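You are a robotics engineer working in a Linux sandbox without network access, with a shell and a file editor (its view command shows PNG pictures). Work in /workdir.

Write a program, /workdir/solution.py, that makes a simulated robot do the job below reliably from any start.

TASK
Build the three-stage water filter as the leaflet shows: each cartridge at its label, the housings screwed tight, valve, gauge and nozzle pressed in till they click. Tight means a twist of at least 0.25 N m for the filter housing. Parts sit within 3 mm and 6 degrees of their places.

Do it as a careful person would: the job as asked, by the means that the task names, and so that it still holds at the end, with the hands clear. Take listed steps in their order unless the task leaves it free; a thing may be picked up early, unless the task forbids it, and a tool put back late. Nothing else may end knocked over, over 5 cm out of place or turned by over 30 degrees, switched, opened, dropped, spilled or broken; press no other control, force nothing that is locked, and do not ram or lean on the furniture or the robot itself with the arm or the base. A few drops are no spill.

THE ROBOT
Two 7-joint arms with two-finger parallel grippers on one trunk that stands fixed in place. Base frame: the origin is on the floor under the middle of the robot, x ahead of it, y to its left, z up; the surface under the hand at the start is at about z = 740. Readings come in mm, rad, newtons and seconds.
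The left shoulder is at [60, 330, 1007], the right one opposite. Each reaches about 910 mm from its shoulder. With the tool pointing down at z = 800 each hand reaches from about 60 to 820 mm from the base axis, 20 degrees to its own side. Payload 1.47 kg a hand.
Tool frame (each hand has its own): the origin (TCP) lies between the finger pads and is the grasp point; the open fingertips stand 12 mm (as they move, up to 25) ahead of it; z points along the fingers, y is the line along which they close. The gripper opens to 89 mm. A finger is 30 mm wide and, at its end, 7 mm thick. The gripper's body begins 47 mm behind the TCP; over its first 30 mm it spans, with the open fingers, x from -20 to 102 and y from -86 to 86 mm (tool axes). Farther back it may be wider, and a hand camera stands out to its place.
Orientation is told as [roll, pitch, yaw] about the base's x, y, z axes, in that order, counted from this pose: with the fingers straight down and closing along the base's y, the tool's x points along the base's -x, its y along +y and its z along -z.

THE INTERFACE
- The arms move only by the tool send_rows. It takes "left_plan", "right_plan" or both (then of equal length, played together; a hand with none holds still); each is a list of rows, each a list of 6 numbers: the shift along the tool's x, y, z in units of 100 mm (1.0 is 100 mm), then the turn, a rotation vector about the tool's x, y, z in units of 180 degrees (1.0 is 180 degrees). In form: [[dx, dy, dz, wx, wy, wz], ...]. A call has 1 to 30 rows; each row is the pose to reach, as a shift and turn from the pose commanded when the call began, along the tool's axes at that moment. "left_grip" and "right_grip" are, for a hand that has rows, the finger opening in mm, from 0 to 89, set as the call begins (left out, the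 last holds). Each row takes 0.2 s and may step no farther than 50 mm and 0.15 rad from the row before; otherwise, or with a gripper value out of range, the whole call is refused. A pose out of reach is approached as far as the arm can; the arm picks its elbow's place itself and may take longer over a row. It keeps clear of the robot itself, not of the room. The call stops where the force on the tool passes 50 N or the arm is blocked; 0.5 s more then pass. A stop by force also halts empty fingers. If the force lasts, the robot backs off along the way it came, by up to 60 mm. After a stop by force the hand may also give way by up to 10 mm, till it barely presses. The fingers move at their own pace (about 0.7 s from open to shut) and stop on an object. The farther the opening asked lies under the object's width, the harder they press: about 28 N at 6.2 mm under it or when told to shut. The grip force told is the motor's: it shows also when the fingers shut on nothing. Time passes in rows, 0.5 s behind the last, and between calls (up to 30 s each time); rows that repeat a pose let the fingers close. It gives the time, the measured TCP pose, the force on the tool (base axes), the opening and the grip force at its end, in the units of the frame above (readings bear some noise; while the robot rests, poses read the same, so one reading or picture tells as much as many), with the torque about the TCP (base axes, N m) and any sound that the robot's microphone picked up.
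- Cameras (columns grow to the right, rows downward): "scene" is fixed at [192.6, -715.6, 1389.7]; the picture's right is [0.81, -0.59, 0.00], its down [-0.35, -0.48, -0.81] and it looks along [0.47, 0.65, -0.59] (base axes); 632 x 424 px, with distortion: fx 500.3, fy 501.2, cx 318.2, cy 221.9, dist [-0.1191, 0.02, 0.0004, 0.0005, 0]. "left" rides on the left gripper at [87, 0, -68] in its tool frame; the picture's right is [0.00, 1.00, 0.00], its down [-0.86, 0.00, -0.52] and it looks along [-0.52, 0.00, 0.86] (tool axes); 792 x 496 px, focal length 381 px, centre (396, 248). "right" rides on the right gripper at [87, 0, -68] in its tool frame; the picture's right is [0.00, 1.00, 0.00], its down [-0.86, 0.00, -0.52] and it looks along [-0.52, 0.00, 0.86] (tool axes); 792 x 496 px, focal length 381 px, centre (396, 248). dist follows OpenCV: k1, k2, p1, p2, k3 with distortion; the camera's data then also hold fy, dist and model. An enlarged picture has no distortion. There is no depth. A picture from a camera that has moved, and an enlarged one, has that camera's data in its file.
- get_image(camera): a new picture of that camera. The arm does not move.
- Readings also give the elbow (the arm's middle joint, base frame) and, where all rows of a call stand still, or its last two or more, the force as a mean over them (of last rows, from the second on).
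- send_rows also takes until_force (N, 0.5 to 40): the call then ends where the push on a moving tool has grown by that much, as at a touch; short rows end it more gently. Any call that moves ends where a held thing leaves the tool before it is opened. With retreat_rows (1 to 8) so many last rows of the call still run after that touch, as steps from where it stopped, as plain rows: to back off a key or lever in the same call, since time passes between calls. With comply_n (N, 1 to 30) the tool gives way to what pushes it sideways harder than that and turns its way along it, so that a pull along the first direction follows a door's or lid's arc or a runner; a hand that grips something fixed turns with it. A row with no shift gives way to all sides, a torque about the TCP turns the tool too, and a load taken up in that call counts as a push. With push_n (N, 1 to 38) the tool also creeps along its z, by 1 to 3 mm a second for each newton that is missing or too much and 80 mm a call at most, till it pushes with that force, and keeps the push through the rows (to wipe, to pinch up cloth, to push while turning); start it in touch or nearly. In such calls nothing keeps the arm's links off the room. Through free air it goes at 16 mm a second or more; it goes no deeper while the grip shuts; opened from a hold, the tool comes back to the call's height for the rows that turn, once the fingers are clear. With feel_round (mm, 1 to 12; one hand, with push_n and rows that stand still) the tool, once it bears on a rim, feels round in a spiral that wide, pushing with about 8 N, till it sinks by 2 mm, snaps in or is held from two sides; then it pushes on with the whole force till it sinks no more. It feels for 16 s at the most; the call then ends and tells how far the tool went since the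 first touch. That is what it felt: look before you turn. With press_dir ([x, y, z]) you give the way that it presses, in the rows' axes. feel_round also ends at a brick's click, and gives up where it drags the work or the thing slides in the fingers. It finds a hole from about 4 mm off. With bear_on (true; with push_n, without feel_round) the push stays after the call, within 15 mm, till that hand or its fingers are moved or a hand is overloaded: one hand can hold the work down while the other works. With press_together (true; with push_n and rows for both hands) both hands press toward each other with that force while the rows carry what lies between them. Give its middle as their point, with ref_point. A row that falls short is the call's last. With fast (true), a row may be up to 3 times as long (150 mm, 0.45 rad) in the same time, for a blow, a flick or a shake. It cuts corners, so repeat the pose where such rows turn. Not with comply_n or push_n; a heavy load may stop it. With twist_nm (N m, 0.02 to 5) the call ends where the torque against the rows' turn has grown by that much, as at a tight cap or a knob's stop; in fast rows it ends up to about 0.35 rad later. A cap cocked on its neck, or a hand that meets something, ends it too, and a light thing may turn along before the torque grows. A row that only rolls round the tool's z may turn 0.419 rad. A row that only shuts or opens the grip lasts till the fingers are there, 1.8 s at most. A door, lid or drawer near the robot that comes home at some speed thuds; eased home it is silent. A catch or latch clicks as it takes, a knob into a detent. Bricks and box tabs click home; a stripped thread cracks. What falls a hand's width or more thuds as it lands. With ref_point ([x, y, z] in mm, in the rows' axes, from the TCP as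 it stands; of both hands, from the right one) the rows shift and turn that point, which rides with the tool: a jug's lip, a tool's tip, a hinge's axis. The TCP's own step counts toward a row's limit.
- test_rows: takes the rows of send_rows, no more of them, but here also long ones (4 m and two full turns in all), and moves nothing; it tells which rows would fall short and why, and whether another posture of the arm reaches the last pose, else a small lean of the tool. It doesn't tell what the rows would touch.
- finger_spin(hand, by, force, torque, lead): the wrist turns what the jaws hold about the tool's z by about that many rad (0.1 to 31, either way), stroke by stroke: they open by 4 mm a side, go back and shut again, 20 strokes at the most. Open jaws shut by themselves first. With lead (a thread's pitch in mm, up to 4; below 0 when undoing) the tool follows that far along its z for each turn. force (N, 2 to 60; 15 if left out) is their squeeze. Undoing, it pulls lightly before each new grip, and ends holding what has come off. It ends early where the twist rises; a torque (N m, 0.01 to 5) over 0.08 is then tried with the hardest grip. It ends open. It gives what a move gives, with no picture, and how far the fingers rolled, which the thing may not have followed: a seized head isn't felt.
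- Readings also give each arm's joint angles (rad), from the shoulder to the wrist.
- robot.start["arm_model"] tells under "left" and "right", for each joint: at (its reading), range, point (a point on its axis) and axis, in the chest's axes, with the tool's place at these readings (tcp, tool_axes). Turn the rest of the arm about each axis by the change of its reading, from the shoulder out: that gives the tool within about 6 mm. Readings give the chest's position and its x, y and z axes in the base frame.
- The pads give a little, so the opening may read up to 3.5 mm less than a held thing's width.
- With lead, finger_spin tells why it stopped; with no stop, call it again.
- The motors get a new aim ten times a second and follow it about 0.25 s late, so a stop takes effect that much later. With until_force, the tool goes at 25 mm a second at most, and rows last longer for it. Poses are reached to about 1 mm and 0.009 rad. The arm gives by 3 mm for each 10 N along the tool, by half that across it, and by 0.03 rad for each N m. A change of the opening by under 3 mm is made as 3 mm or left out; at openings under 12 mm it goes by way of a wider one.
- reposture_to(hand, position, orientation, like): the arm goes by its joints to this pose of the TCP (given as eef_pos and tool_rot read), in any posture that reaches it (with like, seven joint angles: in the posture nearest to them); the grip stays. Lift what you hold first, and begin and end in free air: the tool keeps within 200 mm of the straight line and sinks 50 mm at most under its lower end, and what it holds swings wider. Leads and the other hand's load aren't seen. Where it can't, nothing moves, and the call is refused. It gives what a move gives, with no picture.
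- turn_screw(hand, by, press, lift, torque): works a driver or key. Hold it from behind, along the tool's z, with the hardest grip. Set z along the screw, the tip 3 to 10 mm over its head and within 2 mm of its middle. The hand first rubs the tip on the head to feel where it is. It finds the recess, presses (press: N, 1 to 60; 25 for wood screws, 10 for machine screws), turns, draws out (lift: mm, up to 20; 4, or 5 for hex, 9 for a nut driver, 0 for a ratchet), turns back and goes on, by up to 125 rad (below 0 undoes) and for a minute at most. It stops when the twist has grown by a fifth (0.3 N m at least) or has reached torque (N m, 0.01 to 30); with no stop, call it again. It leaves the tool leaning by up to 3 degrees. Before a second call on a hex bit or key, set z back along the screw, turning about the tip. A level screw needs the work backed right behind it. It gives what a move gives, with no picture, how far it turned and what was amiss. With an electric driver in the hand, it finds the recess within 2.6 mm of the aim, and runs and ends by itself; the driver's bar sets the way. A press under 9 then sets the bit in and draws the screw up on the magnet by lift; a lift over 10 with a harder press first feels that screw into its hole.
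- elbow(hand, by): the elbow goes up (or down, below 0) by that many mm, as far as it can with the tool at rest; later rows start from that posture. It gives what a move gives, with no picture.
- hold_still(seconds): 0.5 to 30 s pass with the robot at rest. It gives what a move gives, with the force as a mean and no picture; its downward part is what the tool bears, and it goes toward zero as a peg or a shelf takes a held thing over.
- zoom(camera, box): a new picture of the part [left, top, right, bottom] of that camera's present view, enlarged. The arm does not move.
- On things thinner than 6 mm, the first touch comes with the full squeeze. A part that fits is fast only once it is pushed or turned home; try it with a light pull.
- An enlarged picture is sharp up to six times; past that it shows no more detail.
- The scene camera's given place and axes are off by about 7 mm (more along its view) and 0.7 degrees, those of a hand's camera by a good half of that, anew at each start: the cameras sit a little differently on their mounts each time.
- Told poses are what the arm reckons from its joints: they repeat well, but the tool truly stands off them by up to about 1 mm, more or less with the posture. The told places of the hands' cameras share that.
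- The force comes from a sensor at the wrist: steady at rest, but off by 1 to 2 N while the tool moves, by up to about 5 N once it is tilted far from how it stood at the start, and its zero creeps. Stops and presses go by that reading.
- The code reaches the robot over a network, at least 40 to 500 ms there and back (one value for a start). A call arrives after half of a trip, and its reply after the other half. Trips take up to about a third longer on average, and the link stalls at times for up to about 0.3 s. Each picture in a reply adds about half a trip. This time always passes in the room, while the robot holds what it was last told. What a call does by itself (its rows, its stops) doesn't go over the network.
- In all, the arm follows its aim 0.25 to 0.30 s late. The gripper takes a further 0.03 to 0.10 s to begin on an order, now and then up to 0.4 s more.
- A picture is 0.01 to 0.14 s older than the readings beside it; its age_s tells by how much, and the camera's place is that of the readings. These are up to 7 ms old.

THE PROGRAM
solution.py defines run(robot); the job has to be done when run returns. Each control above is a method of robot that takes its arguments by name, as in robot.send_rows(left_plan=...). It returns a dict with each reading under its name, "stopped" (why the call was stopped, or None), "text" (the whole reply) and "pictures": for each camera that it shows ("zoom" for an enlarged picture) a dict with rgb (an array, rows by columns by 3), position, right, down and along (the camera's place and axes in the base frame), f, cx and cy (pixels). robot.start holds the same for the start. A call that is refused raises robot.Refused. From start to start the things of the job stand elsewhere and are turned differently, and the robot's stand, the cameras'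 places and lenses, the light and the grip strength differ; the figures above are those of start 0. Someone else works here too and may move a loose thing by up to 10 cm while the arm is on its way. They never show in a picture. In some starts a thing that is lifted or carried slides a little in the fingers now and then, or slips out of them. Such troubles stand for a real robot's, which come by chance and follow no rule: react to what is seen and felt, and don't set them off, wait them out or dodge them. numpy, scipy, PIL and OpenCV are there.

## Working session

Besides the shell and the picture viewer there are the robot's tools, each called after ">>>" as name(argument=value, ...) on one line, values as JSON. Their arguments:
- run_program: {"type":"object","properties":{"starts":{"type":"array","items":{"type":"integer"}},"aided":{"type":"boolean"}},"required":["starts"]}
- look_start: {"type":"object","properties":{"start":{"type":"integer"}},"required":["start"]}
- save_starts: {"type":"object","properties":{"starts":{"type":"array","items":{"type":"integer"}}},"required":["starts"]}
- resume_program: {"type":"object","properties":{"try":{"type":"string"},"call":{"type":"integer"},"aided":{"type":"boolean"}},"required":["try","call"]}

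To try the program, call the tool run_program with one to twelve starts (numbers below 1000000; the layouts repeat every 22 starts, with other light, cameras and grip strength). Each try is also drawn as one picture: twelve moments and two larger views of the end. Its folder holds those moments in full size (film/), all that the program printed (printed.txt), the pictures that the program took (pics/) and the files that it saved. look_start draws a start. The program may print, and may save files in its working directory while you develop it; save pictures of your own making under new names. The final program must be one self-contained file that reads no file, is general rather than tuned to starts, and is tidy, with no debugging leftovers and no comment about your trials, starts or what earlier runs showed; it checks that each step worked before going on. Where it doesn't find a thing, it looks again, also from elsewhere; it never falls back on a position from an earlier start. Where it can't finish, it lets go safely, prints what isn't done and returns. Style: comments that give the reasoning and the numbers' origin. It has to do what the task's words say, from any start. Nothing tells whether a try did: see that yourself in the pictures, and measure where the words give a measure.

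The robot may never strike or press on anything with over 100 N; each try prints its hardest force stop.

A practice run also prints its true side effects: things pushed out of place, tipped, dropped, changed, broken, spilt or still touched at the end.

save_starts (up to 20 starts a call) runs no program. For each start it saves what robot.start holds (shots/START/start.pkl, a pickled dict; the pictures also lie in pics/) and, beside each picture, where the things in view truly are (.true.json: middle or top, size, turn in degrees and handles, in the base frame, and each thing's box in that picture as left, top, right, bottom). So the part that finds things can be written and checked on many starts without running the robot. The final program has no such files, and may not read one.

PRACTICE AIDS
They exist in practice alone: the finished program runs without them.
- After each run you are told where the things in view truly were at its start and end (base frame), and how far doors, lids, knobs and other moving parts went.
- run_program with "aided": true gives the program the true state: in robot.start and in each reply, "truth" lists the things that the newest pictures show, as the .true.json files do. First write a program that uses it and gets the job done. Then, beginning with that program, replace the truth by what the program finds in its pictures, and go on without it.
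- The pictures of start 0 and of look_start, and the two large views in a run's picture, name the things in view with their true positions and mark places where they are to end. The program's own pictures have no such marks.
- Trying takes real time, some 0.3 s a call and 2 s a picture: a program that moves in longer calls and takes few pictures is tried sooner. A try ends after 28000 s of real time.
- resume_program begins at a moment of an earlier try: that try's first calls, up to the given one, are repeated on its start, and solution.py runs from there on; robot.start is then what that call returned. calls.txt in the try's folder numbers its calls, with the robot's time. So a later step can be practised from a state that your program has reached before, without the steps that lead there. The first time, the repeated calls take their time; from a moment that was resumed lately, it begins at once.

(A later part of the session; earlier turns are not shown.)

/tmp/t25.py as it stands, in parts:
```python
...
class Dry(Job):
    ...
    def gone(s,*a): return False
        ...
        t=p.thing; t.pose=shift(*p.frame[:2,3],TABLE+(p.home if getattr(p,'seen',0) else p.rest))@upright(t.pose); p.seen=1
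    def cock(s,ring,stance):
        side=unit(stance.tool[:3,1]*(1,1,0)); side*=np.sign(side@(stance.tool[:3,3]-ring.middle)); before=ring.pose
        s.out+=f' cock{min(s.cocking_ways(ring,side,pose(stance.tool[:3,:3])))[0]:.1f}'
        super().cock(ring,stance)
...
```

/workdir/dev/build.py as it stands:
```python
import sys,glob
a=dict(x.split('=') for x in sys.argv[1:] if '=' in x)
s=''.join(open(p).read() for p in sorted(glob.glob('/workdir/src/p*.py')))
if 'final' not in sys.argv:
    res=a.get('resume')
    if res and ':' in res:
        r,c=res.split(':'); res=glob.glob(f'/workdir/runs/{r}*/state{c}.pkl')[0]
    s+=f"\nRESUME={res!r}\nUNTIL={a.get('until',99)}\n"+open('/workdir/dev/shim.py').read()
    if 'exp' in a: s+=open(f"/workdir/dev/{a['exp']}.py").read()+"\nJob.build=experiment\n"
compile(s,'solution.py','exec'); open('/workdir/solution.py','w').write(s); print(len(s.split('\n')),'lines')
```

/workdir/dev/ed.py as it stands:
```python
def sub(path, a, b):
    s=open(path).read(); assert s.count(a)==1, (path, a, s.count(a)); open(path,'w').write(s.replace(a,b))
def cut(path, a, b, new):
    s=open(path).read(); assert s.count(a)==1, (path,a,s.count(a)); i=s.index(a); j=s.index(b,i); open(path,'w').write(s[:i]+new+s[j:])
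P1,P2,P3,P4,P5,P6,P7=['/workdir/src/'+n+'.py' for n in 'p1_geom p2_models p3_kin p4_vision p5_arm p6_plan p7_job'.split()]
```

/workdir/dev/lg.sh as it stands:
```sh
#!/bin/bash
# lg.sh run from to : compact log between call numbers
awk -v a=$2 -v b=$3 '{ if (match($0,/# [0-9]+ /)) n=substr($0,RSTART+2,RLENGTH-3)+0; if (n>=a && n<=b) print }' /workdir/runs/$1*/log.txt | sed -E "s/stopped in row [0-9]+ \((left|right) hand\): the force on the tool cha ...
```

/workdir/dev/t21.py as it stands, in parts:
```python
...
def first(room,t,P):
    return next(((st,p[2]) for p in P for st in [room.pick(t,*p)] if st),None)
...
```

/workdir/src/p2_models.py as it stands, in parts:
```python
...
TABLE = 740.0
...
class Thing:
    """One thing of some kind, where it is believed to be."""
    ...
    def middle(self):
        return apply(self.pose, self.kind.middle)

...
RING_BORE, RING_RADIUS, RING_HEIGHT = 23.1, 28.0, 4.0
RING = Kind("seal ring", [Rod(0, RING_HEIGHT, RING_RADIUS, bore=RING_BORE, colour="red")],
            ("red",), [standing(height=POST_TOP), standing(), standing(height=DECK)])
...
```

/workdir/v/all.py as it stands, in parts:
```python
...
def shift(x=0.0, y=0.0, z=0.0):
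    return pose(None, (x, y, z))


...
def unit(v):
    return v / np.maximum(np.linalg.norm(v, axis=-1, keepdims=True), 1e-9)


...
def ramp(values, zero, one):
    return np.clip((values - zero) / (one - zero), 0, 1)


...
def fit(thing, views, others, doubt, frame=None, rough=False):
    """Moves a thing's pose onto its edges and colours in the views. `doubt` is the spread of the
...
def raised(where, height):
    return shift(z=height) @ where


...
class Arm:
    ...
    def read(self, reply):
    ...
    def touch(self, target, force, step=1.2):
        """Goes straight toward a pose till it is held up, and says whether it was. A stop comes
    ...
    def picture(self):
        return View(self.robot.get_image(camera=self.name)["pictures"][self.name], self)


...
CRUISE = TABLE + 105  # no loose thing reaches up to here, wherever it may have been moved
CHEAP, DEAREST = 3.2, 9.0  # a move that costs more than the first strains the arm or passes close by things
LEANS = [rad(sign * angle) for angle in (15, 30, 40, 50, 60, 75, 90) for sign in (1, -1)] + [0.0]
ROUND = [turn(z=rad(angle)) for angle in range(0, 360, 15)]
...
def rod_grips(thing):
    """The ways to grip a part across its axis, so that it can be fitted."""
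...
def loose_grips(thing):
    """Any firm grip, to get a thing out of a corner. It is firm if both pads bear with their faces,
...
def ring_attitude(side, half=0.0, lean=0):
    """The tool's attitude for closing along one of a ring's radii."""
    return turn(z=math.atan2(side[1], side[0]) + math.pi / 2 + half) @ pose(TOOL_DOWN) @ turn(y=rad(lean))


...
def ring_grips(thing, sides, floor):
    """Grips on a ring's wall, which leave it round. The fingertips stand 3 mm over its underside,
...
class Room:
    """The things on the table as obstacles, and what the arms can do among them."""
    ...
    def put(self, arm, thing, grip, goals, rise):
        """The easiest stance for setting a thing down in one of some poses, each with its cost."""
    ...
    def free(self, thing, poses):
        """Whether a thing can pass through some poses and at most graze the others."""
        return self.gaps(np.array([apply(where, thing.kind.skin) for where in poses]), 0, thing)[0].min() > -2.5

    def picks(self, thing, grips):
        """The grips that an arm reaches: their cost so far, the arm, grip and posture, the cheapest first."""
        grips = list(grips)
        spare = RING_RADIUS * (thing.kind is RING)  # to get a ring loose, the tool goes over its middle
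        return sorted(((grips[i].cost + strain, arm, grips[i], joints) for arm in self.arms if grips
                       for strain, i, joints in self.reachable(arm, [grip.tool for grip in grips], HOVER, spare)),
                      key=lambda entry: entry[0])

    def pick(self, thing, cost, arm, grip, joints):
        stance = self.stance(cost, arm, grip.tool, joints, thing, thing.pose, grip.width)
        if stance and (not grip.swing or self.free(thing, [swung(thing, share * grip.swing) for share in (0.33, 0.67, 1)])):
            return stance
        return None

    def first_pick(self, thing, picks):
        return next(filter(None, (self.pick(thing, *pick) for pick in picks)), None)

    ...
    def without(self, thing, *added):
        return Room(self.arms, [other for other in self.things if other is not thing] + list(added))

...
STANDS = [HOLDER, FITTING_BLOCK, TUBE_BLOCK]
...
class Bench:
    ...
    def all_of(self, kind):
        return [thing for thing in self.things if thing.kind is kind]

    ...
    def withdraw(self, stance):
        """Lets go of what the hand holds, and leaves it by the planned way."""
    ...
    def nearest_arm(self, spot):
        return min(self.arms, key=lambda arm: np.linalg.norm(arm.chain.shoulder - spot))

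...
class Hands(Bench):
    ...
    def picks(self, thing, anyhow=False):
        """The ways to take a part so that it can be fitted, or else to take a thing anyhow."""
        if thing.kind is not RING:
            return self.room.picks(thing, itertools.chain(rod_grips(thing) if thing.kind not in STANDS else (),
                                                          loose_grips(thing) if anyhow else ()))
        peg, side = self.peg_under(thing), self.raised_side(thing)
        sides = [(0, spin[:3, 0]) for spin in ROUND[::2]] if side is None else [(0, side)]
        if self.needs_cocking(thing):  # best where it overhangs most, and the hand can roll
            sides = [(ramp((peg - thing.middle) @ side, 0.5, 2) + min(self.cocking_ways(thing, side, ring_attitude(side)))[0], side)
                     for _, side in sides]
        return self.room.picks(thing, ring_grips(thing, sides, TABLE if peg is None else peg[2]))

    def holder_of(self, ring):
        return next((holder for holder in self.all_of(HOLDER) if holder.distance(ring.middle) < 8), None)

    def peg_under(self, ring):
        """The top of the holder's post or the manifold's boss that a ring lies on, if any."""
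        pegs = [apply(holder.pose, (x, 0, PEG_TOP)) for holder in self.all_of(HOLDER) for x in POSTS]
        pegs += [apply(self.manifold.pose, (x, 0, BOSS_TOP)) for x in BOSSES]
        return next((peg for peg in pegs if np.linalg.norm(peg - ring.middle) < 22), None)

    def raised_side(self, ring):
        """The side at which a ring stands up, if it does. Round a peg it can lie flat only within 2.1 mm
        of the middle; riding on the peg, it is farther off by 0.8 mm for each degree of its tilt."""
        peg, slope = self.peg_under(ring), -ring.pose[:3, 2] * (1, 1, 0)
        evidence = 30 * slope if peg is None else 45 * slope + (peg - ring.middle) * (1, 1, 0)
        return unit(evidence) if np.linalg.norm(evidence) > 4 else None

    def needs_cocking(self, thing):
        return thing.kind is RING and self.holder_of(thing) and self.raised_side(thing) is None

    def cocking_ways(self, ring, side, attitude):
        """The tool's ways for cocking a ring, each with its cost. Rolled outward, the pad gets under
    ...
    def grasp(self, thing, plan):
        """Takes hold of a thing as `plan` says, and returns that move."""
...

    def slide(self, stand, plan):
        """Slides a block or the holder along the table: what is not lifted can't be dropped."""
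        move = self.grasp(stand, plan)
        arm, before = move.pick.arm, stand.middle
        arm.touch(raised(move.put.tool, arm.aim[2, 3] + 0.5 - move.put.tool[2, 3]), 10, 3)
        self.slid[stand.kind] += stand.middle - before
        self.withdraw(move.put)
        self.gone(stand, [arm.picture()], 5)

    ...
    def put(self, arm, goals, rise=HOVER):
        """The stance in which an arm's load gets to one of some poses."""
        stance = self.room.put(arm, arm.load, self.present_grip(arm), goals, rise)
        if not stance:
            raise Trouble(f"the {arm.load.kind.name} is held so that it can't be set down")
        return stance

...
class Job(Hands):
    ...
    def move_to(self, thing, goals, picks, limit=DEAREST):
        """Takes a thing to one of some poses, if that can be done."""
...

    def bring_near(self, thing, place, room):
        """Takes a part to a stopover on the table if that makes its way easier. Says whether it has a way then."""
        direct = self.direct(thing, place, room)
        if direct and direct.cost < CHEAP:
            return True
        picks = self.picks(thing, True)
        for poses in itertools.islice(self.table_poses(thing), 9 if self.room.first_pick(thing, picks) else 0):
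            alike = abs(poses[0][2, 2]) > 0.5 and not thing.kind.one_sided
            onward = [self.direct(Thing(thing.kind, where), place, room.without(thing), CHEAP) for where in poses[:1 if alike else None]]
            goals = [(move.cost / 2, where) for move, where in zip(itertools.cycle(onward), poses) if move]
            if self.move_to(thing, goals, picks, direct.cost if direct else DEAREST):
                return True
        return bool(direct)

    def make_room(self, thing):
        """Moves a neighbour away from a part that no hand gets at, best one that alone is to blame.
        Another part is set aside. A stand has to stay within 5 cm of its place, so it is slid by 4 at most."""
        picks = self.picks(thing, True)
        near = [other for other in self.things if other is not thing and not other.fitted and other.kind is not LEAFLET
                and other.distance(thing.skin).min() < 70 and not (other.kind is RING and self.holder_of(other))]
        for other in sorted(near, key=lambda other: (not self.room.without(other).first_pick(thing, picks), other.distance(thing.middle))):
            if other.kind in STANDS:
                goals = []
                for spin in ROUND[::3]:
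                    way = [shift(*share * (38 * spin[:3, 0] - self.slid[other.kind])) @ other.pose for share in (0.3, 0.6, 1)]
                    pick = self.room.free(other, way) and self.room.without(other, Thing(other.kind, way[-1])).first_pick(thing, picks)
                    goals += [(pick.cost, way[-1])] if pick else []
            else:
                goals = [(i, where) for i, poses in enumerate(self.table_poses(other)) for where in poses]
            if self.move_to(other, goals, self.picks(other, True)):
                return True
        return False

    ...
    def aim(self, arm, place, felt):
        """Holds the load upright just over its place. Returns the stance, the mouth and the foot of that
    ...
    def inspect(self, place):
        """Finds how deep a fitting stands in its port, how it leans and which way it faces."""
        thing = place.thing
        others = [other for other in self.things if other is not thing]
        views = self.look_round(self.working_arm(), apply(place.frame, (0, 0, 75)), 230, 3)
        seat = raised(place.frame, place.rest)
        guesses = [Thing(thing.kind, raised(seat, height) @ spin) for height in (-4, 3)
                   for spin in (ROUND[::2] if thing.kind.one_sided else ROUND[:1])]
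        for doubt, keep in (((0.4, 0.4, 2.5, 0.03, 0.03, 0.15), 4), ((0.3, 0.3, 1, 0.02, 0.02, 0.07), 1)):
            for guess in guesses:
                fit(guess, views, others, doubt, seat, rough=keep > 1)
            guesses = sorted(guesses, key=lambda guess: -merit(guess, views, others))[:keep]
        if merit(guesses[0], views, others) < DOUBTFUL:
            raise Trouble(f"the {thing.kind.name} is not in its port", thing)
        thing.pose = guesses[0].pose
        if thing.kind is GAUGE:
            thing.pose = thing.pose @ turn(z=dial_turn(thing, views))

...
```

```bash
cd /workdir; cat > /tmp/e.py <<'E'
exec(open('/workdir/dev/ed.py').read())
sub(P7,'''        for doubt, keep in (((0.4, 0.4, 2.5, 0.03, 0.03, 0.15), 4), ((0.3, 0.3, 1, 0.02, 0.02, 0.07), 1)):
            for guess in guesses:
                fit(guess, views, others, doubt, seat, rough=keep > 1)
''','''        # Few of its edges tell its turn, so one round is spent on that alone.
        for doubt, keep in (((0.4, 0.4, 2.5, 0.03, 0.03, 0.15), 4), ((0.3, 0.3, 1, 0.02, 0.02, 0.07), 3),
                            ((0, 0, 0, 0, 0, 0.15), 3), ((0.2, 0.2, 0.5, 0.01, 0.01, 0.03), 1)):
            for guess in guesses:
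                fit(guess, views, others, doubt, seat, rough=keep > 3)
''')
E
python3 /tmp/e.py; cat runs/046_start8/printed.txt | cut -c1-250 | head -30; grep -n "^==" runs/046_start8/log.txt; dev/lg.sh 046_start8 150 260 | head -120
```

```text
[141] Trying again, as there is no way to move the seal ring.
[165] Trying again, as there is no way to move the seal ring.
[178] Trying again, as no hand gets at the seal ring.
[189] Trying again, as no hand gets at the seal ring.
[201] Trying again, as no hand gets at the seal ring.
[213] Trying again, as no hand gets at the seal ring.
[227] Trying again, as no hand gets at the seal ring.
[239] Trying again, as no hand gets at the seal ring.
[239] Giving up, as 8 attempts have failed. Not fitted: seal ring, core tube, core tube, core tube, sediment cartridge, carbon cartridge, resin cartridge, filter housing, filter housing, filter housing, inlet valve, pressure gauge, outlet nozzle.
[241] END calls 241 t 444 cpu 79 pics 61
50:==  0 seal ring call 47 t 70 cpu 30
127:==  1 seal ring call 97 t 185 cpu 36
188:==  2 seal ring call 136 t 251 cpu 41
 > take_stock
 gone? seal holder False moved 6.6 err [-0.2 -0.9 0.5] tilt 0/0 yaw 164/74.0
 < take_stock missing []
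> take seal ring
 > come_to seal ring
 # 155 280s R send 1 {g: 20.0} [ 709.1 -195.6 946. ] F [0.3 0.3 0. ] w 20.4 
 # 157 284s R send 2 [787.5 -64.5 862.4] F [0.2 0.2 0.3] w 20.4 
 # 158 picture 35 right come_to
 < come_to right lean 24/24 cost 4.4 w 6 s 0 o 20 back 0/0 err [-0.5 0.1 0. ] tilt 0/0 yaw 0/73.0
 > cock seal ring
 # 159 285s R send 1 {g: 66.0} [787.4 -64.5 862.6] F [-0.1 0.1 0.2] w 65.9 
 # 160 287s R send 3 [796.7 -75.1 854.1] F [ 0.1 0.1 -0.1] w 65.9 
 # 161 293s R send 27 {u: 5} [796.3 -75.2 787. ] F [0.1 0.2 0.2] w 65.9 
 # 162 294s R send 3 [801. -82.7 787.3] F [ 0.1 -0.1 0. ] w 65.9 
 # 163 297s R send 11 [797.7 -78.6 802.1] F [ 0. -0.2 0.1] w 65.9 
 # 164 298s R send 5 [796.4 -74.8 853.4] F [ 0.2 0. -0.1] w 65.9 
 # 165 picture 36 right cock
 < cock off [ 5.8 -4.1 -0.9] err [-1.1 -0.4 -0.9] tilt 10/12 yaw 0/80.0
 > come_to seal ring
Trying again, as there is no way to move the seal ring.
> recover
 # 166 300s R send 1 {g: 79.9} [796.6 -75.1 853.2] F [0. 0. 0.] w 79.9 
 # 167 301s R send 3 [796.1 -75.7 913.7] F [0.3 0.1 0.1] w 79.9 
 # 169 305s R send 1 {g: 89.0} [659.7 3.7 946.8] F [ 0.2 -0.2 0.1] w 88.8 
 > take_stock
 < take_stock missing []
> make_room seal ring
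Trying again, as no hand gets at the seal ring.
> recover
 # 179 322s R send 1 {g: 89.0} [ 717.1 -211.8 946.3] F [0.2 0.2 0.1] w 88.8 
 > take_stock
 < take_stock missing []
> make_room seal ring
Trying again, as no hand gets at the seal ring.
> recover
 # 190 343s R send 1 {g: 89.0} [ 667.1 -126.3 980.2] F [ 0.1 -0.1 0.4] w 88.8 
 > take_stock
 gone? core tube False moved 1.5 err [-0.9 -0.6 0. ] tilt 0/0 yaw 5/95.0
 < take_stock missing []
> make_room seal ring
Trying again, as no hand gets at the seal ring.
> recover
 # 202 369s R send 1 {g: 89.0} [617.2 -39.3 980.3] F [0.2 0. 0.3] w 88.8 
 > take_stock
 < take_stock missing []
> make_room seal ring
Trying again, as no hand gets at the seal ring.
> recover
 # 214 393s R send 1 {g: 89.0} [568.1 46.7 980.6] F [ 0.2 -0.1 0.2] w 88.8 
 > take_stock
 < take_stock missing []
> make_room seal ring
Trying again, as no hand gets at the seal ring.
> recover
 # 228 419s L send 1 {g: 89.0} [568.1 147. 979.9] F [ 0.1 -0.2 0.2] w 88.8 
 > take_stock
 < take_stock missing []
> make_room seal ring
Trying again, as no hand gets at the seal ring.
Giving up, as 8 attempts have failed. Not fitted: seal ring, core tube, core tube, core tube, sediment cartridge, carbon cartridge, resin cartridge, filter housing, filter housing, filter housing, inlet valve, pressure gauge, outlet nozzle.
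# 240 440s L send 1 {g: 89.0} [567.8 246.7 980.1] F [ 0. 0.1 -0.1] w 88.8 
END calls 241 t 444 cpu 79 pics 61
```

View /workdir/runs/046_start8/film.png

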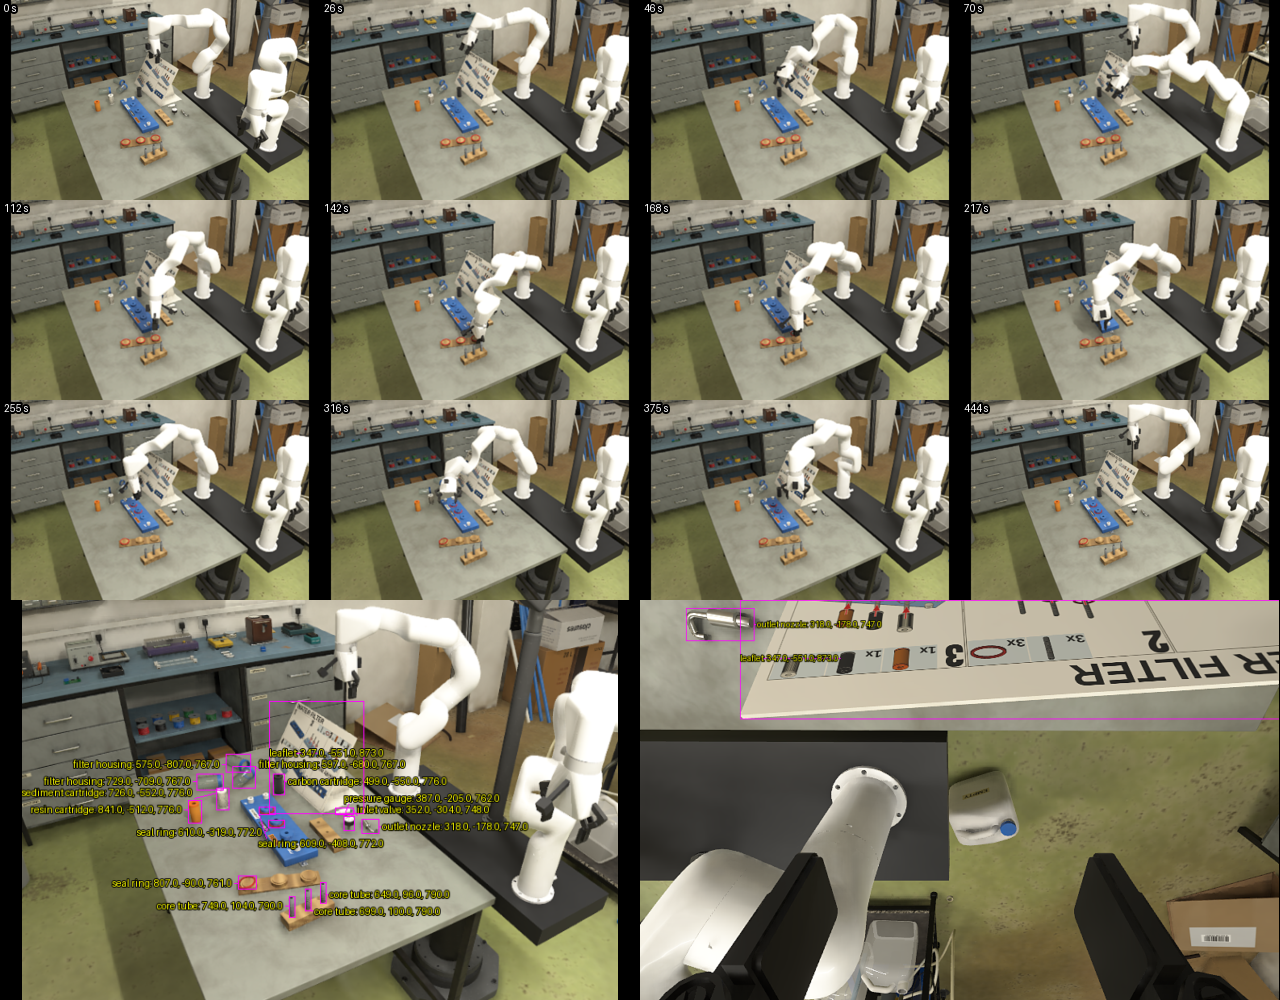

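```bash
cd /workdir; cat > /tmp/e.py <<'E'
exec(open('/workdir/dev/ed.py').read())
sub(P6,'''    def picks(self, thing, grips):
        """The grips that an arm reaches: their cost so far, the arm, grip and posture, the cheapest first."""
        grips = list(grips)
        spare = RING_RADIUS * (thing.kind is RING)  # to get a ring loose, the tool goes over its middle
''','''    def picks(self, grips, spare=0.0):
        """The grips that an arm reaches: their cost so far, the arm, grip and posture, the cheapest first."""
        grips = list(grips)
''')
cut(P7,'''            return self.room.picks(thing, itertools.chain(''','''    def holder_of(''','''            return self.room.picks(itertools.chain(rod_grips(thing) if thing.kind not in STANDS else (),
                                                   loose_grips(thing) if anyhow else ()))
        peg, side, spare = self.peg_under(thing), self.raised_side(thing), 0
        sides = [(0, spin[:3, 0]) for spin in ROUND[::2]] if side is None else [(0, side)]
        if self.needs_cocking(thing):  # best where it overhangs most, and the hand can roll
            sides = [(ramp((peg - thing.middle) @ side, 0.5, 2) + min(self.cocking_ways(thing, side, ring_attitude(side)))[0], side)
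                     for _, side in sides]
            spare = RING_RADIUS  # for that the tool goes over the ring's middle
        return self.room.picks(ring_grips(thing, sides, TABLE if peg is None else peg[2]), spare)

''')
sub(P7,'''    def peg_under(self, ring):''','''    def riders(self, stand):
        return [ring for ring in self.all_of(RING) if self.holder_of(ring) is stand]

    def peg_under(self, ring):''')
cut(P7,'''    def slide(self, stand, plan):''','''    def cock(''','''    def slides(self, stand):
        """The poses to which a stand can be slid. It has to end within 5 cm of its place; 36 mm leave
        some room for the nudges that it gets when its parts are taken."""
        room = Room(self.arms, [thing for thing in self.things if thing not in self.riders(stand)])
        for spin in ROUND[::2]:
            way = [shift(*share * (36 * spin[:3, 0] - self.slid[stand.kind])) @ stand.pose for share in (0.3, 0.6, 1)]
            if room.free(stand, way):
                yield way[-1]

    def slide(self, stand, plan):
        """Slides a block or the holder along the table: what is not lifted can't be dropped."""
        move = self.grasp(stand, plan)
        arm, before, riders = move.pick.arm, stand.middle, self.riders(stand)
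        arm.touch(raised(move.put.tool, arm.aim[2, 3] + 0.5 - move.put.tool[2, 3]), 10, 3)
        way = (stand.middle - before) * (1, 1, 0)
        self.slid[stand.kind] += way
        for ring in riders:
            ring.pose = shift(*way) @ ring.pose
        self.withdraw(move.put)
        stand.pose = raised(stand.pose, before[2] - stand.middle[2])
        self.gone(stand, [arm.picture()], 5)

''')
sub(P7,'''    def bring_near(self, thing, place, room):
        """Takes a part to a stopover on the table if that makes its way easier. Says whether it has a way then."""
        direct = self.direct(thing, place, room)
        if direct and direct.cost < CHEAP:
            return True
''','''    def draw_near(self, ring):
        """Slides the holder toward the robot, if a ring on it lies beyond the reach of an upright hand."""
        holder = self.holder_of(ring)
        outward = (ring.middle - self.nearest_arm(ring.middle).chain.shoulder) * (1, 1, 0)
        if not holder or np.linalg.norm(outward) < UPRIGHT_REACH:
            return False
        gains = [((holder.pose - where)[:3, 3] @ unit(outward), where) for where in self.slides(holder)]
        return self.move_to(holder, [(ramp(gain, 36, 15), where) for gain, where in gains if gain > 15], self.picks(holder, True))

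    def bring_near(self, thing, place, room):
        """Takes a part to a stopover on the table if that makes its way easier. Says whether it has a way then."""
        direct = self.direct(thing, place, room)
        if direct and direct.cost < CHEAP:
            return True
        if thing.kind is RING and self.draw_near(thing):
            return self.bring_near(thing, place, room)
''')
cut(P7,'''        """Moves a neighbour away from a part''','''        picks = self.picks(thing, True)
        near''','''        """Moves a neighbour away from a part that no hand gets at, best one that alone is to blame.
        Another part is set aside, a stand is slid."""
''')
cut(P7,'''                goals = []
                for spin in ROUND[::3]:''','''            else:
                goals = [(i, where)''','''                freed = [(self.room.without(other, Thing(other.kind, where)).first_pick(thing, picks), where) for where in self.slides(other)]
                goals = [(pick.cost, where) for pick, where in freed if pick]
''')
sub(P6,'''CHEAP, DEAREST =''','''UPRIGHT_REACH = 715.0  # how far from the shoulder, on the level, a hand gets with its fingers straight down
CHEAP, DEAREST =''')
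E
python3 /tmp/e.py; grep -n "\.picks(" src/*.py dev/t25.py dev/t10.py dev/x*.py | cut -c1-170; cat dev/t25.py; cat dev/x3.py; tail -3 v/dry.txt
```

```text
src/p7_job.py:208:            return self.room.picks(itertools.chain(rod_grips(thing) if thing.kind not in STANDS else (),
src/p7_job.py:216:        return self.room.picks(ring_grips(thing, sides, TABLE if peg is None else peg[2]), spare)
src/p7_job.py:518:        return (room or self.room).move(thing, self.picks(thing), place.goals, place.rise, limit)
src/p7_job.py:523:            return self.room.move(thing, self.picks(thing, True), goals, HOVER, limit)
src/p7_job.py:540:        return self.move_to(holder, [(ramp(gain, 36, 15), where) for gain, where in gains if gain > 15], self.picks(holder, True))
src/p7_job.py:549:        picks = self.picks(thing, True)
src/p7_job.py:561:        picks = self.picks(thing, True)
src/p7_job.py:570:            if self.move_to(other, goals, self.picks(other, True)):
# kinematic dry run of the whole job, with routes
exec(open('/workdir/dev/t6.py').read().split("if __name__")[0])
import traceback
class Fake:
    class Refused(Exception): pass
    def __init__(s,n): s.start=R(n).start; s.calls=0; s.repos=0; s.notes=[]
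    def bind(s,arms): s.arms={a.name:a for a in arms}; s.state={a.name:[a.joints.copy(),a.chain.forward(a.joints)[0][0],89.] for a in arms}
    def reply(s,text='',stopped=None):
        s.calls+=1; r=dict(text=text,stopped=stopped)
        for h,(q,T,w) in s.state.items():
            r.update({h+'_tool_rot':Rotation.from_matrix(T[:3,:3]@TOOL_DOWN).as_euler('xyz'),h+'_eef_pos':T[:3,3],h+'_joint angles':q,h+'_wrist_force':[0,0,0],h+'_grip_width':w})
        return r
    def send_rows(s,**k):
        h='left' if 'left_plan' in k else 'right'; st=s.state[h]; a=s.arms[h]; T0=a.aim; text=''
        if h+'_grip' in k: st[2]=max(k[h+'_grip'],10)
        prev=T0
        for row in k[h+'_plan']:
            T=T0@shift(*np.array(row[:3])*100)@turn(*np.array(row[3:])*math.pi)
            if apart(prev,T)>50 or twisted(prev,T)>0.15: raise s.Refused('step')
            prev=T
            if row is k[h+'_plan'][-1] or apart(T,st[1])>20 or twisted(T,st[1])>.1:
                q,g=a.chain.solve(T,st[0]); st[0]=q[0]; st[1]=T
                if not g[0]:
                    F=a.chain.forward(q)[0][0]; s.notes.append(f'ik {h} {T[:3,3].round()} ease {a.chain.ease(q)[0]:.2f} err {apart(F,T):.0f} {[f.name for f in traceback.extract_stack()][-8:-3]}')
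        return s.reply(text)
    def reposture_to(s,hand,position,like,orientation):
        st=s.state[hand]; st[0]=np.array(like); st[1]=s.arms[hand].chain.forward(st[0])[0][0]; s.repos+=1; return s.reply()
    def finger_spin(s,**k): return s.reply(stopped='torque')
Arm.picture=lambda s:None
Arm.touch=lambda s,t,f,step=0:bool(s.line(t))
Arm.press=lambda s,m,d:setattr(s,'clicks',s.clicks+1)
_fit=fit; fit=lambda *a,**k:None
class Dry(Job):
    def __init__(s,n):
        s.fake=Fake(n); super().__init__(s.fake); s.fake.bind(s.arms); s.n=n; s.out=f'{n}:'
    def survey(s):
        K,s.table,m=pickle.load(open(f'/workdir/data/w{s.n}.pkl','rb')); T=[Thing(KINDS[k],p) for k,p in K]
        for arm in s.arms: arm.line(raised(arm.aim,max(0,OVER_LEAFLET+90-arm.pose[2,3])))
        s.overview(); s.things+=T[:2]; s.manifold=T[0]; T[0].fitted=True; s.room.cruise=CRUISE
        middle=apply(s.manifold.pose,(0,0,DECK))
        s.out+=f" views {[len(s.look_round(arm,middle+(0,50*arm.side,0),270,4)) for arm in s.arms[::-1]]}"
        s.things+=T[2:]; return []
    def gone(s,*a): return False
    def measure_load(s,*a): pass
    def mouth(s,p,v): return apply(p.frame,(0,0,p.entry)),p.frame[:3,3]
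    def see_in_place(s,t,p,v,h): t.pose=raised(p.frame,h)
    def feel_in_place(s,t,p):
        arm,_=s.set_fingers_on(t,0); arm.line(raised(arm.aim,HOVER)); t.pose=raised(p.frame,p.home)
    def close_on(s,arm,t,held,a,b): arm.grip(max(b-6,6)); arm.load,arm.held=t,held
    def lower(s,arm,h,way): arm.line(raised(way[-1],4))
    def inspect(s,p):
        n=len(s.look_round(s.working_arm(),apply(p.frame,(0,0,75)),230,3)); s.out+=f' i{n}'
        t=p.thing; t.pose=shift(*p.frame[:2,3],TABLE+(p.home if getattr(p,'seen',0) else p.rest))@upright(t.pose); p.seen=1
    def cock(s,ring,stance):
        side=unit(stance.tool[:3,1]*(1,1,0)); side*=np.sign(side@(stance.tool[:3,3]-ring.middle)); before=ring.pose
        s.out+=f' cock{min(s.cocking_ways(ring,side,pose(stance.tool[:3,:3])))[0]:.1f}'
        super().cock(ring,stance)
    def take(s,t,plan):
        m=plan(); k=t.kind
        if m: s.out+=f' {k.name[0]}{k.name.split()[-1][0]}{m.pick.arm.name[0].upper()}{lean(m.pick.tool)}/{lean(m.put.tool)}({m.cost:.1f})'+(f'w{m.grip.width:.0f}'+(f's{math.degrees(m.grip.swing):.0f}' if m.grip.swing else '') if k in TOP_GRIPS else '')
        return super().take(t,plan)
    def set_down(s,*a): s.out+='>'; return super().set_down(*a)
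    def slide(s,t,*a): s.out+=' SLIDE'; return super().slide(t,*a)
    def persist(s,step,*a):
        try: return step(*a)
        except Trouble as e:
            s.out+=f' !!{e} {[f.name for f in traceback.extract_tb(e.__traceback__)][1:]}'
            for arm in s.arms: arm.load=None
            if a:
                p=a[0]; t=p.thing or [t for t in s.all_of(p.kind) if not t.fitted][0]; t.pose=raised(p.frame,p.home); t.fitted=True
if __name__=='__main__':
  for n in map(int,sys.argv[1:]):
    t0=time.time(); j=Dry(n)
    try: j.build(); j.leave()
    except Trouble as e: j.out+=f' !!!{e}'
    print(j.out,f'calls {j.fake.calls} repos {j.fake.repos} {time.time()-t0:.0f}s',*['\n     '+x for x in j.fake.notes[:6]],flush=True)

def experiment(s):
    s.lay_out(s.survey())
    for p in s.places[:3]: s.persist(s.fill,p)
    raise KeyboardInterrupt
19: views [4, 4] srR0/0(0.8) cock0.0 srR0/0(0.8) cock0.0 srR0/0(1.1) cock0.0 ivL30/30(0.4)w26> onR0/0(1.9)w12> ctR15/15(0.1) ctR15/15(0.1) ctR15/15(0.1) scL15/15(0.1) ccL15/15(0.1) rcR0/0(0.0) fhL30/60(0.4) fhL50/40(0.7) fhL30/60(1.0) ivL30/60(0.4)w26 i3 i3 pgR30/30(0.2)w38> pgL0/0(0.0)w38 i3 i3 onL60/30(0.4)w19 i3 i3 i3 calls 490 repos 175 96s
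20: views [4, 4] srL0/0(1.4) cock0.0 srR0/0(0.9) cock0.0 srR0/0(0.8) cock0.0 SLIDE onR0/0(2.8)w18> ctR30/30(0.2) ctR15/15(0.1) ctR15/15(0.1) scL15/15(0.1) ccL15/15(0.1) rcL15/15(0.1) fhL30/60(0.5) fhL50/40(0.6) fhL15/75(1.7) ivL0/90(2.3)w26 i3 i3 i3 pgL40/40(0.9)w38 i3 i3 onR50/40(0.3)w19 i3 i3 calls 437 repos 139 120s
21: views [4, 4] srR0/0(0.8) cock0.0 srR0/0(0.8) cock0.0 srR0/0(0.8) cock0.0 ivR30/30(1.3)w31s12> onR0/0(2.3)w12> ctR15/15(0.1) ctR15/15(0.1) ctR15/15(0.1) scL0/0(0.0) ccL15/15(0.1) rcR15/15(0.1) fhR60/30(0.5) fhL50/40(0.5) fhL30/60(0.5) ivL30/60(0.4)w26 i3 i3 pgR40/40(0.4)w38> pgL0/0(0.0)w38 i3 i3 onR40/50(0.5)w19 i3 i3 calls 471 repos 166 87s
```

```bash
cd /workdir; export OMP_NUM_THREADS=1; ls -la data/w8.pkl; (timeout 550 python3 dev/t25.py 5 > v/d5.txt 2>&1 &) ; timeout 550 python3 dev/t25.py 8; cat v/d5.txt
```

```text
-rw-r--r-- 1 agent agent 4087 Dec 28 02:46 data/w8.pkl
8: views [4, 4] srR0/0(0.8) cock0.0 srR8/8(2.0) cock0.0 SLIDE srR16/16(3.2) cock0.0> srR0/0(0.2) ivL30/30(0.5)w23> ctR15/15(0.1) ctR30/30(0.2) ctL30/30(0.2) scR15/15(0.1) ccR0/0(0.0) rcR30/30(0.2) fhR30/60(0.9) fhR0/0(1.1)> fhR50/40(0.4) fhR30/30(1.0)> fhL50/40(0.5) ivR50/40(0.4)w23 i3 i3 pgR0/0(0.0)w38 i3 i3 i3 onL30/60(0.5)w19 i3 i3 calls 492 repos 158 154s 
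     ik right [ 611. -669.  908.] ease 0.10 err 0 ['insert', 'aim', 'go', 'rise', 'line']
5: views [4, 4] srR0/0(0.8) cock0.0 srR0/0(0.8) cock0.0 srR8/8(2.2) cock0.0 ivR15/15(1.8)w26> SLIDE onR0/0(2.6)w15> ctR15/15(0.1) ctR15/15(0.1) ctR15/15(0.1) scL15/15(0.1) ccL15/15(0.1) rcR15/15(0.1) fhL30/60(0.4) fhL60/30(0.5) fhL50/40(1.2) ivL30/60(0.4)w26 i3 i3 pgR30/30(0.2)w38> pgL0/0(0.0)w38 i3 i3 onR40/50(0.4)w19 i3 i3 calls 483 repos 169 152s 
     ik left [595. 151. 935.] ease 0.20 err 0 ['look_round', 'pictures_from', 'go', 'rise', 'line']
```

```bash
cd /workdir; cat > /tmp/e.py <<'E'
exec(open('/workdir/dev/ed.py').read())
sub(P7,'''direct.cost if direct else DEAREST):''','''direct.cost - REGRIP if direct else DEAREST):''')
sub(P6,'''LEANS = [''','''REGRIP = 0.6       # what one more grip costs, as it is one more chance to lose a part
LEANS = [''')
E
python3 /tmp/e.py; python3 dev/build.py
```

```text
2372 lines
```

>>> run_program(starts=[8,5], aided=true)

```text
start 8: the program ran to its end; ended at 1717 s after 764 calls; force stops 0; side effects: none; picture: runs/047_start8/film.png
truly, at the start (base frame, mm): seal ring middle [797.0, -77.0, 760.0], turned 74.0 degrees; core tube middle [749.0, 104.0, 790.0], turned 95.0 degrees; sediment cartridge middle [726.0, -552.0, 776.0], turned 112.0 degrees; seal ring middle [710.0, -52.0, 760.0], turned 74.0 degrees; core tube middle [699.0, 100.0, 790.0], turned 95.0 degrees; carbon cartridge middle [499.0, -550.0, 776.0], turned 17.0 degrees; seal ring middle [624.0, -27.0, 760.0], turned 74.0 degrees; core tube middle [649.0, 96.0, 790.0], turned 95.0 degrees; resin cartridge middle [841.0, -512.0, 776.0], turned 43.0 degrees; filter housing middle [597.0, -680.0, 767.0], turned -14.0 degrees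; filter housing middle [729.0, -709.0, 767.0], turned -65.0 degrees; filter housing middle [575.0, -807.0, 767.0], turned -117.0 degrees; inlet valve middle [352.0, -304.0, 748.0], turned -98.0 degrees; pressure gauge middle [387.0, -205.0, 762.0], turned 8.0 degrees; outlet nozzle middle [318.0, -178.0, 747.0], turned 172.0 degrees; leaflet middle [347.0, -551.0, 873.0], turned 94.0 degrees
truly, at the end (base frame, mm): seal ring middle [610.0, -231.0, 772.0], turned 173.0 degrees; core tube middle [610.0, -232.0, 814.0], turned 63.0 degrees; sediment cartridge middle [610.0, -408.0, 820.0], turned -37.0 degrees; seal ring middle [611.0, -320.0, 772.0], turned -99.0 degrees; core tube middle [610.0, -320.0, 814.0], turned -165.0 degrees; carbon cartridge middle [610.0, -320.0, 820.0], turned 47.0 degrees; seal ring middle [611.0, -407.0, 772.0], turned -150.0 degrees; resin cartridge middle [609.0, -233.0, 820.0], turned -47.0 degrees; filter housing middle [610.0, -408.0, 821.0], turned 102.0 degrees; filter housing middle [610.0, -232.0, 821.0], turned -134.0 degrees; filter housing middle [610.0, -320.0, 821.0], turned -114.0 degrees; inlet valve middle [642.0, -488.0, 804.0], turned 90.0 degrees; outlet nozzle middle [610.0, -142.0, 813.0], turned 91.0 degrees; leaflet middle [308.0, -566.0, 873.0], turned 104.0 degrees
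[186] Trying again, as the fingers met something on their way.
[381] Trying again, as the right arm is blocked.
[764] END calls 764 t 1717 cpu 213 pics 115

start 5: the program ran to its end; ended at 1821 s after 741 calls; force stops 1, the hardest at 50 N; side effects: none; picture: runs/047_start5/film.png
truly, at the start (base frame, mm): seal ring middle [590.0, -299.0, 760.0], turned -86.0 degrees; core tube middle [634.0, -397.0, 790.0], turned -108.0 degrees; sediment cartridge middle [748.0, 253.0, 776.0], turned -91.0 degrees; seal ring middle [680.0, -293.0, 760.0], turned -86.0 degrees; core tube middle [681.0, -413.0, 790.0], turned -108.0 degrees; carbon cartridge middle [756.0, 163.0, 776.0], turned 64.0 degrees; seal ring middle [770.0, -287.0, 760.0], turned -86.0 degrees; core tube middle [729.0, -428.0, 790.0], turned -108.0 degrees; resin cartridge middle [476.0, 248.0, 776.0], turned 47.0 degrees; filter housing middle [495.0, 377.0, 767.0], turned 124.0 degrees; filter housing middle [617.0, 397.0, 767.0], turned -92.0 degrees; filter housing middle [819.0, 465.0, 767.0], turned 86.0 degrees; inlet valve middle [729.0, -42.0, 748.0], turned -28.0 degrees; pressure gauge middle [829.0, -174.0, 762.0], turned -22.0 degrees; outlet nozzle middle [733.0, -196.0, 747.0], turned -20.0 degrees; seal holder middle [680.0, -293.0, 750.0], turned -86.0 degrees
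truly, at the end (base frame, mm): seal ring middle [641.0, -32.0, 772.0], turned 151.0 degrees; sediment cartridge middle [640.0, 59.0, 820.0], turned -61.0 degrees; seal ring middle [640.0, 58.0, 772.0], turned 93.0 degrees; core tube middle [640.0, -118.0, 814.0], turned -180.0 degrees; carbon cartridge middle [640.0, -31.0, 820.0], turned -12.0 degrees; seal ring middle [640.0, -119.0, 772.0], turned -53.0 degrees; core tube middle [640.0, -30.0, 814.0], turned -75.0 degrees; resin cartridge middle [640.0, -117.0, 820.0], turned 61.0 degrees; filter housing middle [640.0, -118.0, 821.0], turned 9.0 degrees; filter housing middle [640.0, 58.0, 821.0], turned -18.0 degrees; filter housing middle [640.0, -30.0, 821.0], turned 42.0 degrees; inlet valve middle [608.0, 138.0, 804.0], turned -91.0 degrees; pressure gauge middle [672.0, 138.0, 794.0], turned -90.0 degrees; outlet nozzle middle [640.0, -208.0, 813.0], turned -90.0 degrees
[187] Trying again, as the outlet nozzle seems not to be where it was.
[741] END calls 741 t 1821 cpu 237 pics 105
```

```bash
cd /workdir; dev/lg.sh 047_start8 150 200 | head -70; echo ......; dev/lg.sh 047_start8 368 400 XXX | head -70
```

```text
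 # 150 picture 33 right come_to
 < come_to right lean 8/8 cost 2.5 w 6 s 0 o 20 back 0/0 err [-0.5 0. -0.8] tilt 9/10 yaw 15/78.0
 # 151 282s R send 1 [750.6 -90.1 862.1] F [ 0. -0.3 -0.3] w 20.4 
 # 152 288s R send 28 {u: 5} [750.6 -90.5 792.2] F [ 0. -0.2 0.1] w 20.4 
 # 153 291s R send 12 {u: 2} [750.7 -90.5 788. ] F [-0.2 -0.1 1. ] w 20.4 TOUCH
 # 154 292s R send 5 {u: 2} [750.7 -90.5 788. ] F [-0.1 0. 0.9] w 20.4 TOUCH
 # 155 293s R send 1 [750.7 -90.5 788.1] F [-0.2 0. 0.6] w 20.4 
 # 156 294s R send 1 {g: 0.0} [751.3 -90.3 791.2] F [-0.9 0.2 3.2] w 5.5 
 # 157 297s R send 10 {u: 14} [750.9 -90.4 818.6] F [ 0.2 -0.1 0.1] w 4.1 
> insert seal ring
 # 158 298s R send 2 [750.6 -90.7 863. ] F [ 0.2 0.1 -0.2] w 4.1 
 # 160 303s R send 3 [ 612.7 -255.3 846.8] F [ 0. -0.1 0.1] w 4.1 
 # 161 picture 34 right aim
 > measure_load
 < measure_load [ 618.7 -229.6 818.7] share 0.84 err [-1.7 -0.7 -1.3] tilt 12/12 yaw 132/174.0
 > mouth seal ring
 < mouth [ 0. -0.5 43.8]
 # 162 304s R send 1 [ 603.7 -257.9 826.7] F [ 0.2 -0.3 0.1] w 4.1 
 # 163 picture 35 right aim
 > measure_load
 < measure_load [ 609.8 -231.9 798.6] share 0.83 err [-1.6 -0. -0.5] tilt 12/12 yaw 132/174.0
 > mouth seal ring
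 < mouth [ 0.1 -0.4 43.8]
 # 164 305s R send 1 [ 603.9 -257.9 824.1] F [ 0.1 -0.1 0.2] w 4.1 
 # 165 309s R send 22 {u: 2} [ 604.2 -258. 813.7] F [ 0.2 -0.3 0.3] w 4.1 TOUCH
 # 166 310s R send 9 {u: 2} [ 604.4 -258.1 813.6] F [ 0.2 -0.3 0.3] w 4.1 TOUCH
 # 167 311s R send 1 [ 604.3 -258.1 813.6] F [ 0.1 -0.2 0.4] w 4.1 
 # 168 312s R send 1 {g: 20.0} [ 604.4 -258.1 813.6] F [ 0.3 -0.2 0.2] w 20.0 
 # 169 314s R send 7 [ 603.7 -258.4 884. ] F [-0.3 -0.3 0. ] w 20.0 
 # 170 picture 36 right insert
 > see_in_place seal ring seal ring
 < see_in_place merit 0.66 err [-0.4 -0.9 0. ] tilt 0/0 yaw 90/173.0
== call 170 t 314 cpu 52
> prepare
 > take inlet valve
 > come_to inlet valve
 # 171 330s R send 1 [ 603.5 -258.2 898.5] F [ 0.1 -0.2 0.1] w 20.0 
 # 174 336s L send 1 {g: 39.78} [ 249.9 479.8 1129.3] F [-0.4 0.3 0. ] w 40.0 
 # 178 344s L send 6 [ 319.4 -299.1 879.4] F [ 1.3 -0.3 1.4] Tz 0.11 w 40.0 
 # 179 picture 37 left come_to
 < come_to left lean 30/30 cost 0.5 w 26 s 0 o 40 back 45/0 err [-0.3 0.5 0.4] tilt 90/90 yaw -98/-98.0
 # 180 346s L send 1 [ 318.2 -298.8 879.4] F [ 0.6 -0.3 -0.1] w 40.0 
 # 181 349s L send 28 {u: 5} [ 318.5 -298.8 864.8] F [ 0.5 0.1 -0.1] w 40.0 TOUCH
 # 182 351s L send 23 {u: 5} [ 318.5 -298.7 843.9] F [ 0.2 -0.2 -0.1] w 40.0 TOUCH
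 # 183 353s L send 14 {u: 5} [ 318.8 -298.9 838.1] F [0.5 0.4 0.1] w 40.0 TOUCH
 # 184 355s L send 12 {u: 5} [ 318.6 -299.3 831.9] F [ 0.4 0.1 -0.1] w 40.0 TOUCH
 # 185 356s L send 9 {u: 5} [ 319.5 -298.8 828. ] F [ 0.5 0.1 -0.3] w 40.0 TOUCH
 # 186 358s L send 8 {u: 5} [ 318.1 -299.5 825.2] F [0.3 0.2 0.1] w 40.0 TOUCH
Trying again, as the fingers met something on their way.
> recover
 # 187 359s L send 1 {g: 54.0} [ 318.6 -299.4 825.1] F [1.1 0. 0.1] Tz 0.07 w 53.6 
 # 188 361s L send 8 [ 317.7 -298.7 1019.4] F [ 0.5 -0.3 -0.3] w 54.0 
 # 192 370s R send 1 {g: 89.0} [ 368.1 -386.6 980.1] F [ 0.3 -0.1 0.3] w 88.8 
 # 194 371s R send 2 [ 367.8 -386.3 1010.8] F [ 0.2 -0.3 -0.1] w 88.8 
 > take_stock
 gone? leaflet True moved 0.0 
 < take_stock missing []
> prepare
== 3 core tube call 198 t 375 cpu 71
> take core tube
 > come_to core tube
 # 199 382s R send 1 {g: 26.52} [ 268.1 -213.1 980.3] F [0.3 0.2 0. ] w 26.6 
......
 # 368 814s R fing {'by': 22, 'force': 20, 'torque': 0.45, 'lead': 3} [ 610.1 -407.5 871.5] F [0.9 0.1 0.7] w 67.3 the twist at the wrist rose to the torque asked for ['fingers rolled: 15.76', 'strokes: 8']
 # 369 815s R send 1 {g: 68.0} [ 610.1 -407.5 871.5] F [0.7 0. 0.7] w 67.3 
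 # 370 817s R send 7 [ 609.4 -407.4 941.8] F [ 0.5 -0.2 0.4] w 67.0 
 > feel_in_place filter housing filter housing
 > set_fingers_on filter housing
 # 371 818s R send 1 {g: 0.0} [ 609.6 -407.4 942.1] F [ 0.5 -0.1 0.3] w 0.0 
 # 372 819s R send 1 [ 610.5 -407.8 920.9] F [0.7 0. 0.7] w 0.0 
 # 373 825s R send 30 {u: 3} [ 609.8 -407.8 892.4] F [0.6 0.2 0.9] w 0.0 TOUCH
 # 374 826s R send 6 {u: 3} [ 609.7 -407.8 892.4] F [0.4 0.2 1. ] w 0.0 TOUCH
 < set_fingers_on 34.1
 # 375 827s R send 3 [ 609.5 -407.7 962.3] F [ 0.8 -0.4 0.5] w 0.0 
== 10 filter housing call 375 t 827 cpu 89
> take filter housing
 > come_to filter housing
 # 376 857s R send 1 {g: 65.75} [ 609.7 -407.6 962.5] F [1. 0.1 0.5] w 65.9 
 # 377 859s R repo [ 575.1 -808.3 891.5] F [ 0.8 -0.2 0.7] w 65.9 ['the right upper arm leant on something, up to 28 N']
 # 378 860s R send 2 [ 575.6 -808.3 847.2] F [0.7 0.2 0.6] w 65.9 ['the right upper arm leant on something, up to 29 N']
 # 379 picture 63 right come_to
 gone? filter housing False moved 2.0 err [-0.9 -1.1 0. ] tilt 90/90 yaw -13/-65.0
 < come_to right lean 0/0 cost 1.1 w 52 s 0 o 66 back 0/0 err [-0.1 -0.7 0. ] tilt 90/90 yaw -65/-117.0
 # 380 861s R send 1 [ 575.7 -809. 847. ] F [0.6 0.3 0.4] w 65.9 ['the right upper arm leant on something, up to 28 N']
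 # 381 868s R send 28 {u: 5} [ 573. -804.9 799.7] F [ 0.4 -0.1 0.4] w 65.9 stopped in row 27 (right hand): the arm was blocked (upper arm on something outside)
Trying again, as the right arm is blocked.
> recover
 # 382 869s R send 1 {g: 79.9} [ 573.2 -804.8 800.4] F [0.5 0.1 0.5] w 79.9 ['the right upper arm leant on something, up to 11 N', 'hardest press of base, trunk or arm so far: 51 N']
 # 383 870s R send 4 [ 573.2 -804.7 889.4] F [0.9 0. 0.7] w 79.9 ['the right upper arm leant on something, up to 9 N', 'hardest press of base, trunk or arm so far: 51 N']
 # 384 873s R repo [ 472.9 -804.4 980.1] F [1.1 0.2 0.7] w 79.9 ['hardest press of base, trunk or arm so far: 51 N']
 # 385 874s R send 1 {g: 89.0} [ 473.4 -804.8 980.6] F [0.9 0.3 0.6] w 88.8 ['hardest press of base, trunk or arm so far: 51 N']
 # 386 picture 64 right pictures_from
 # 387 877s R repo [ 583.8 -805.2 1000. ] F [0.7 0. 0.6] w 88.8 ['hardest press of base, trunk or arm so far: 51 N']
 # 388 picture 65 right pictures_from
 # 389 879s R repo [ 572.3 -704.8 980.8] F [ 0.7 -0.1 0.5] w 88.8 ['hardest press of base, trunk or arm so far: 51 N']
 # 390 picture 66 right pictures_from
 # 391 883s R repo [ 544.5 -723.9 980.6] F [0.8 0.1 0.7] w 88.8 ['hardest press of base, trunk or arm so far: 51 N']
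 # 392 886s R repo [ 516. -740.2 980.7] F [0.9 0.1 0.7] w 88.8 ['hardest press of base, trunk or arm so far: 51 N']
 # 393 888s R repo [ 486. -755.4 980.1] F [ 0.9 -0.1 0.5] w 88.8 ['hardest press of base, trunk or arm so far: 51 N']
 # 394 picture 67 right pictures_from
 > take_stock
 < take_stock missing []
> take filter housing
 > come_to filter housing
 # 395 920s R send 1 {g: 65.75} [ 486.2 -755.4 980.2] F [ 0.8 -0.3 0.7] w 65.9 ['hardest press of base, trunk or arm so far: 51 N']
 # 396 923s R repo [ 574.9 -808.2 889.2] F [ 0.4 -0.4 0.7] w 65.9 ['the right upper arm leant on something, up to 16 N', 'hardest press of base, trunk or arm so far: 51 N']
 # 397 924s R send 2 [ 575.1 -807.9 845.4] F [ 0.7 -0.1 1.1] w 65.9 ['the right upper arm leant on something, up to 11 N', 'hardest press of base, trunk or arm so far: 51 N']
 # 398 picture 68 right come_to
 gone? filter housing False moved 1.5 err [-1.1 -1.6 0. ] tilt 90/90 yaw -13/-65.0
 < come_to right lean 0/0 cost 1.1 w 52 s 0 o 66 back 0/0 err [ 0. -1.2 0. ] tilt 90/90 yaw -65/-117.0
 # 399 925s R send 1 [ 576. -809.1 845.5] F [ 0.6 -0.2 1. ] w 65.9 ['the right upper arm leant on something, up to 14 N', 'hardest press of base, trunk or arm so far: 51 N']
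 # 400 932s R send 28 {u: 5} [ 576.2 -809.3 778.5] F [ 0.7 -0.1 0.7] w 65.9 ['the right upper arm leant on something, up to 38 N', 'hardest press of base, trunk or arm so far: 51 N']
```

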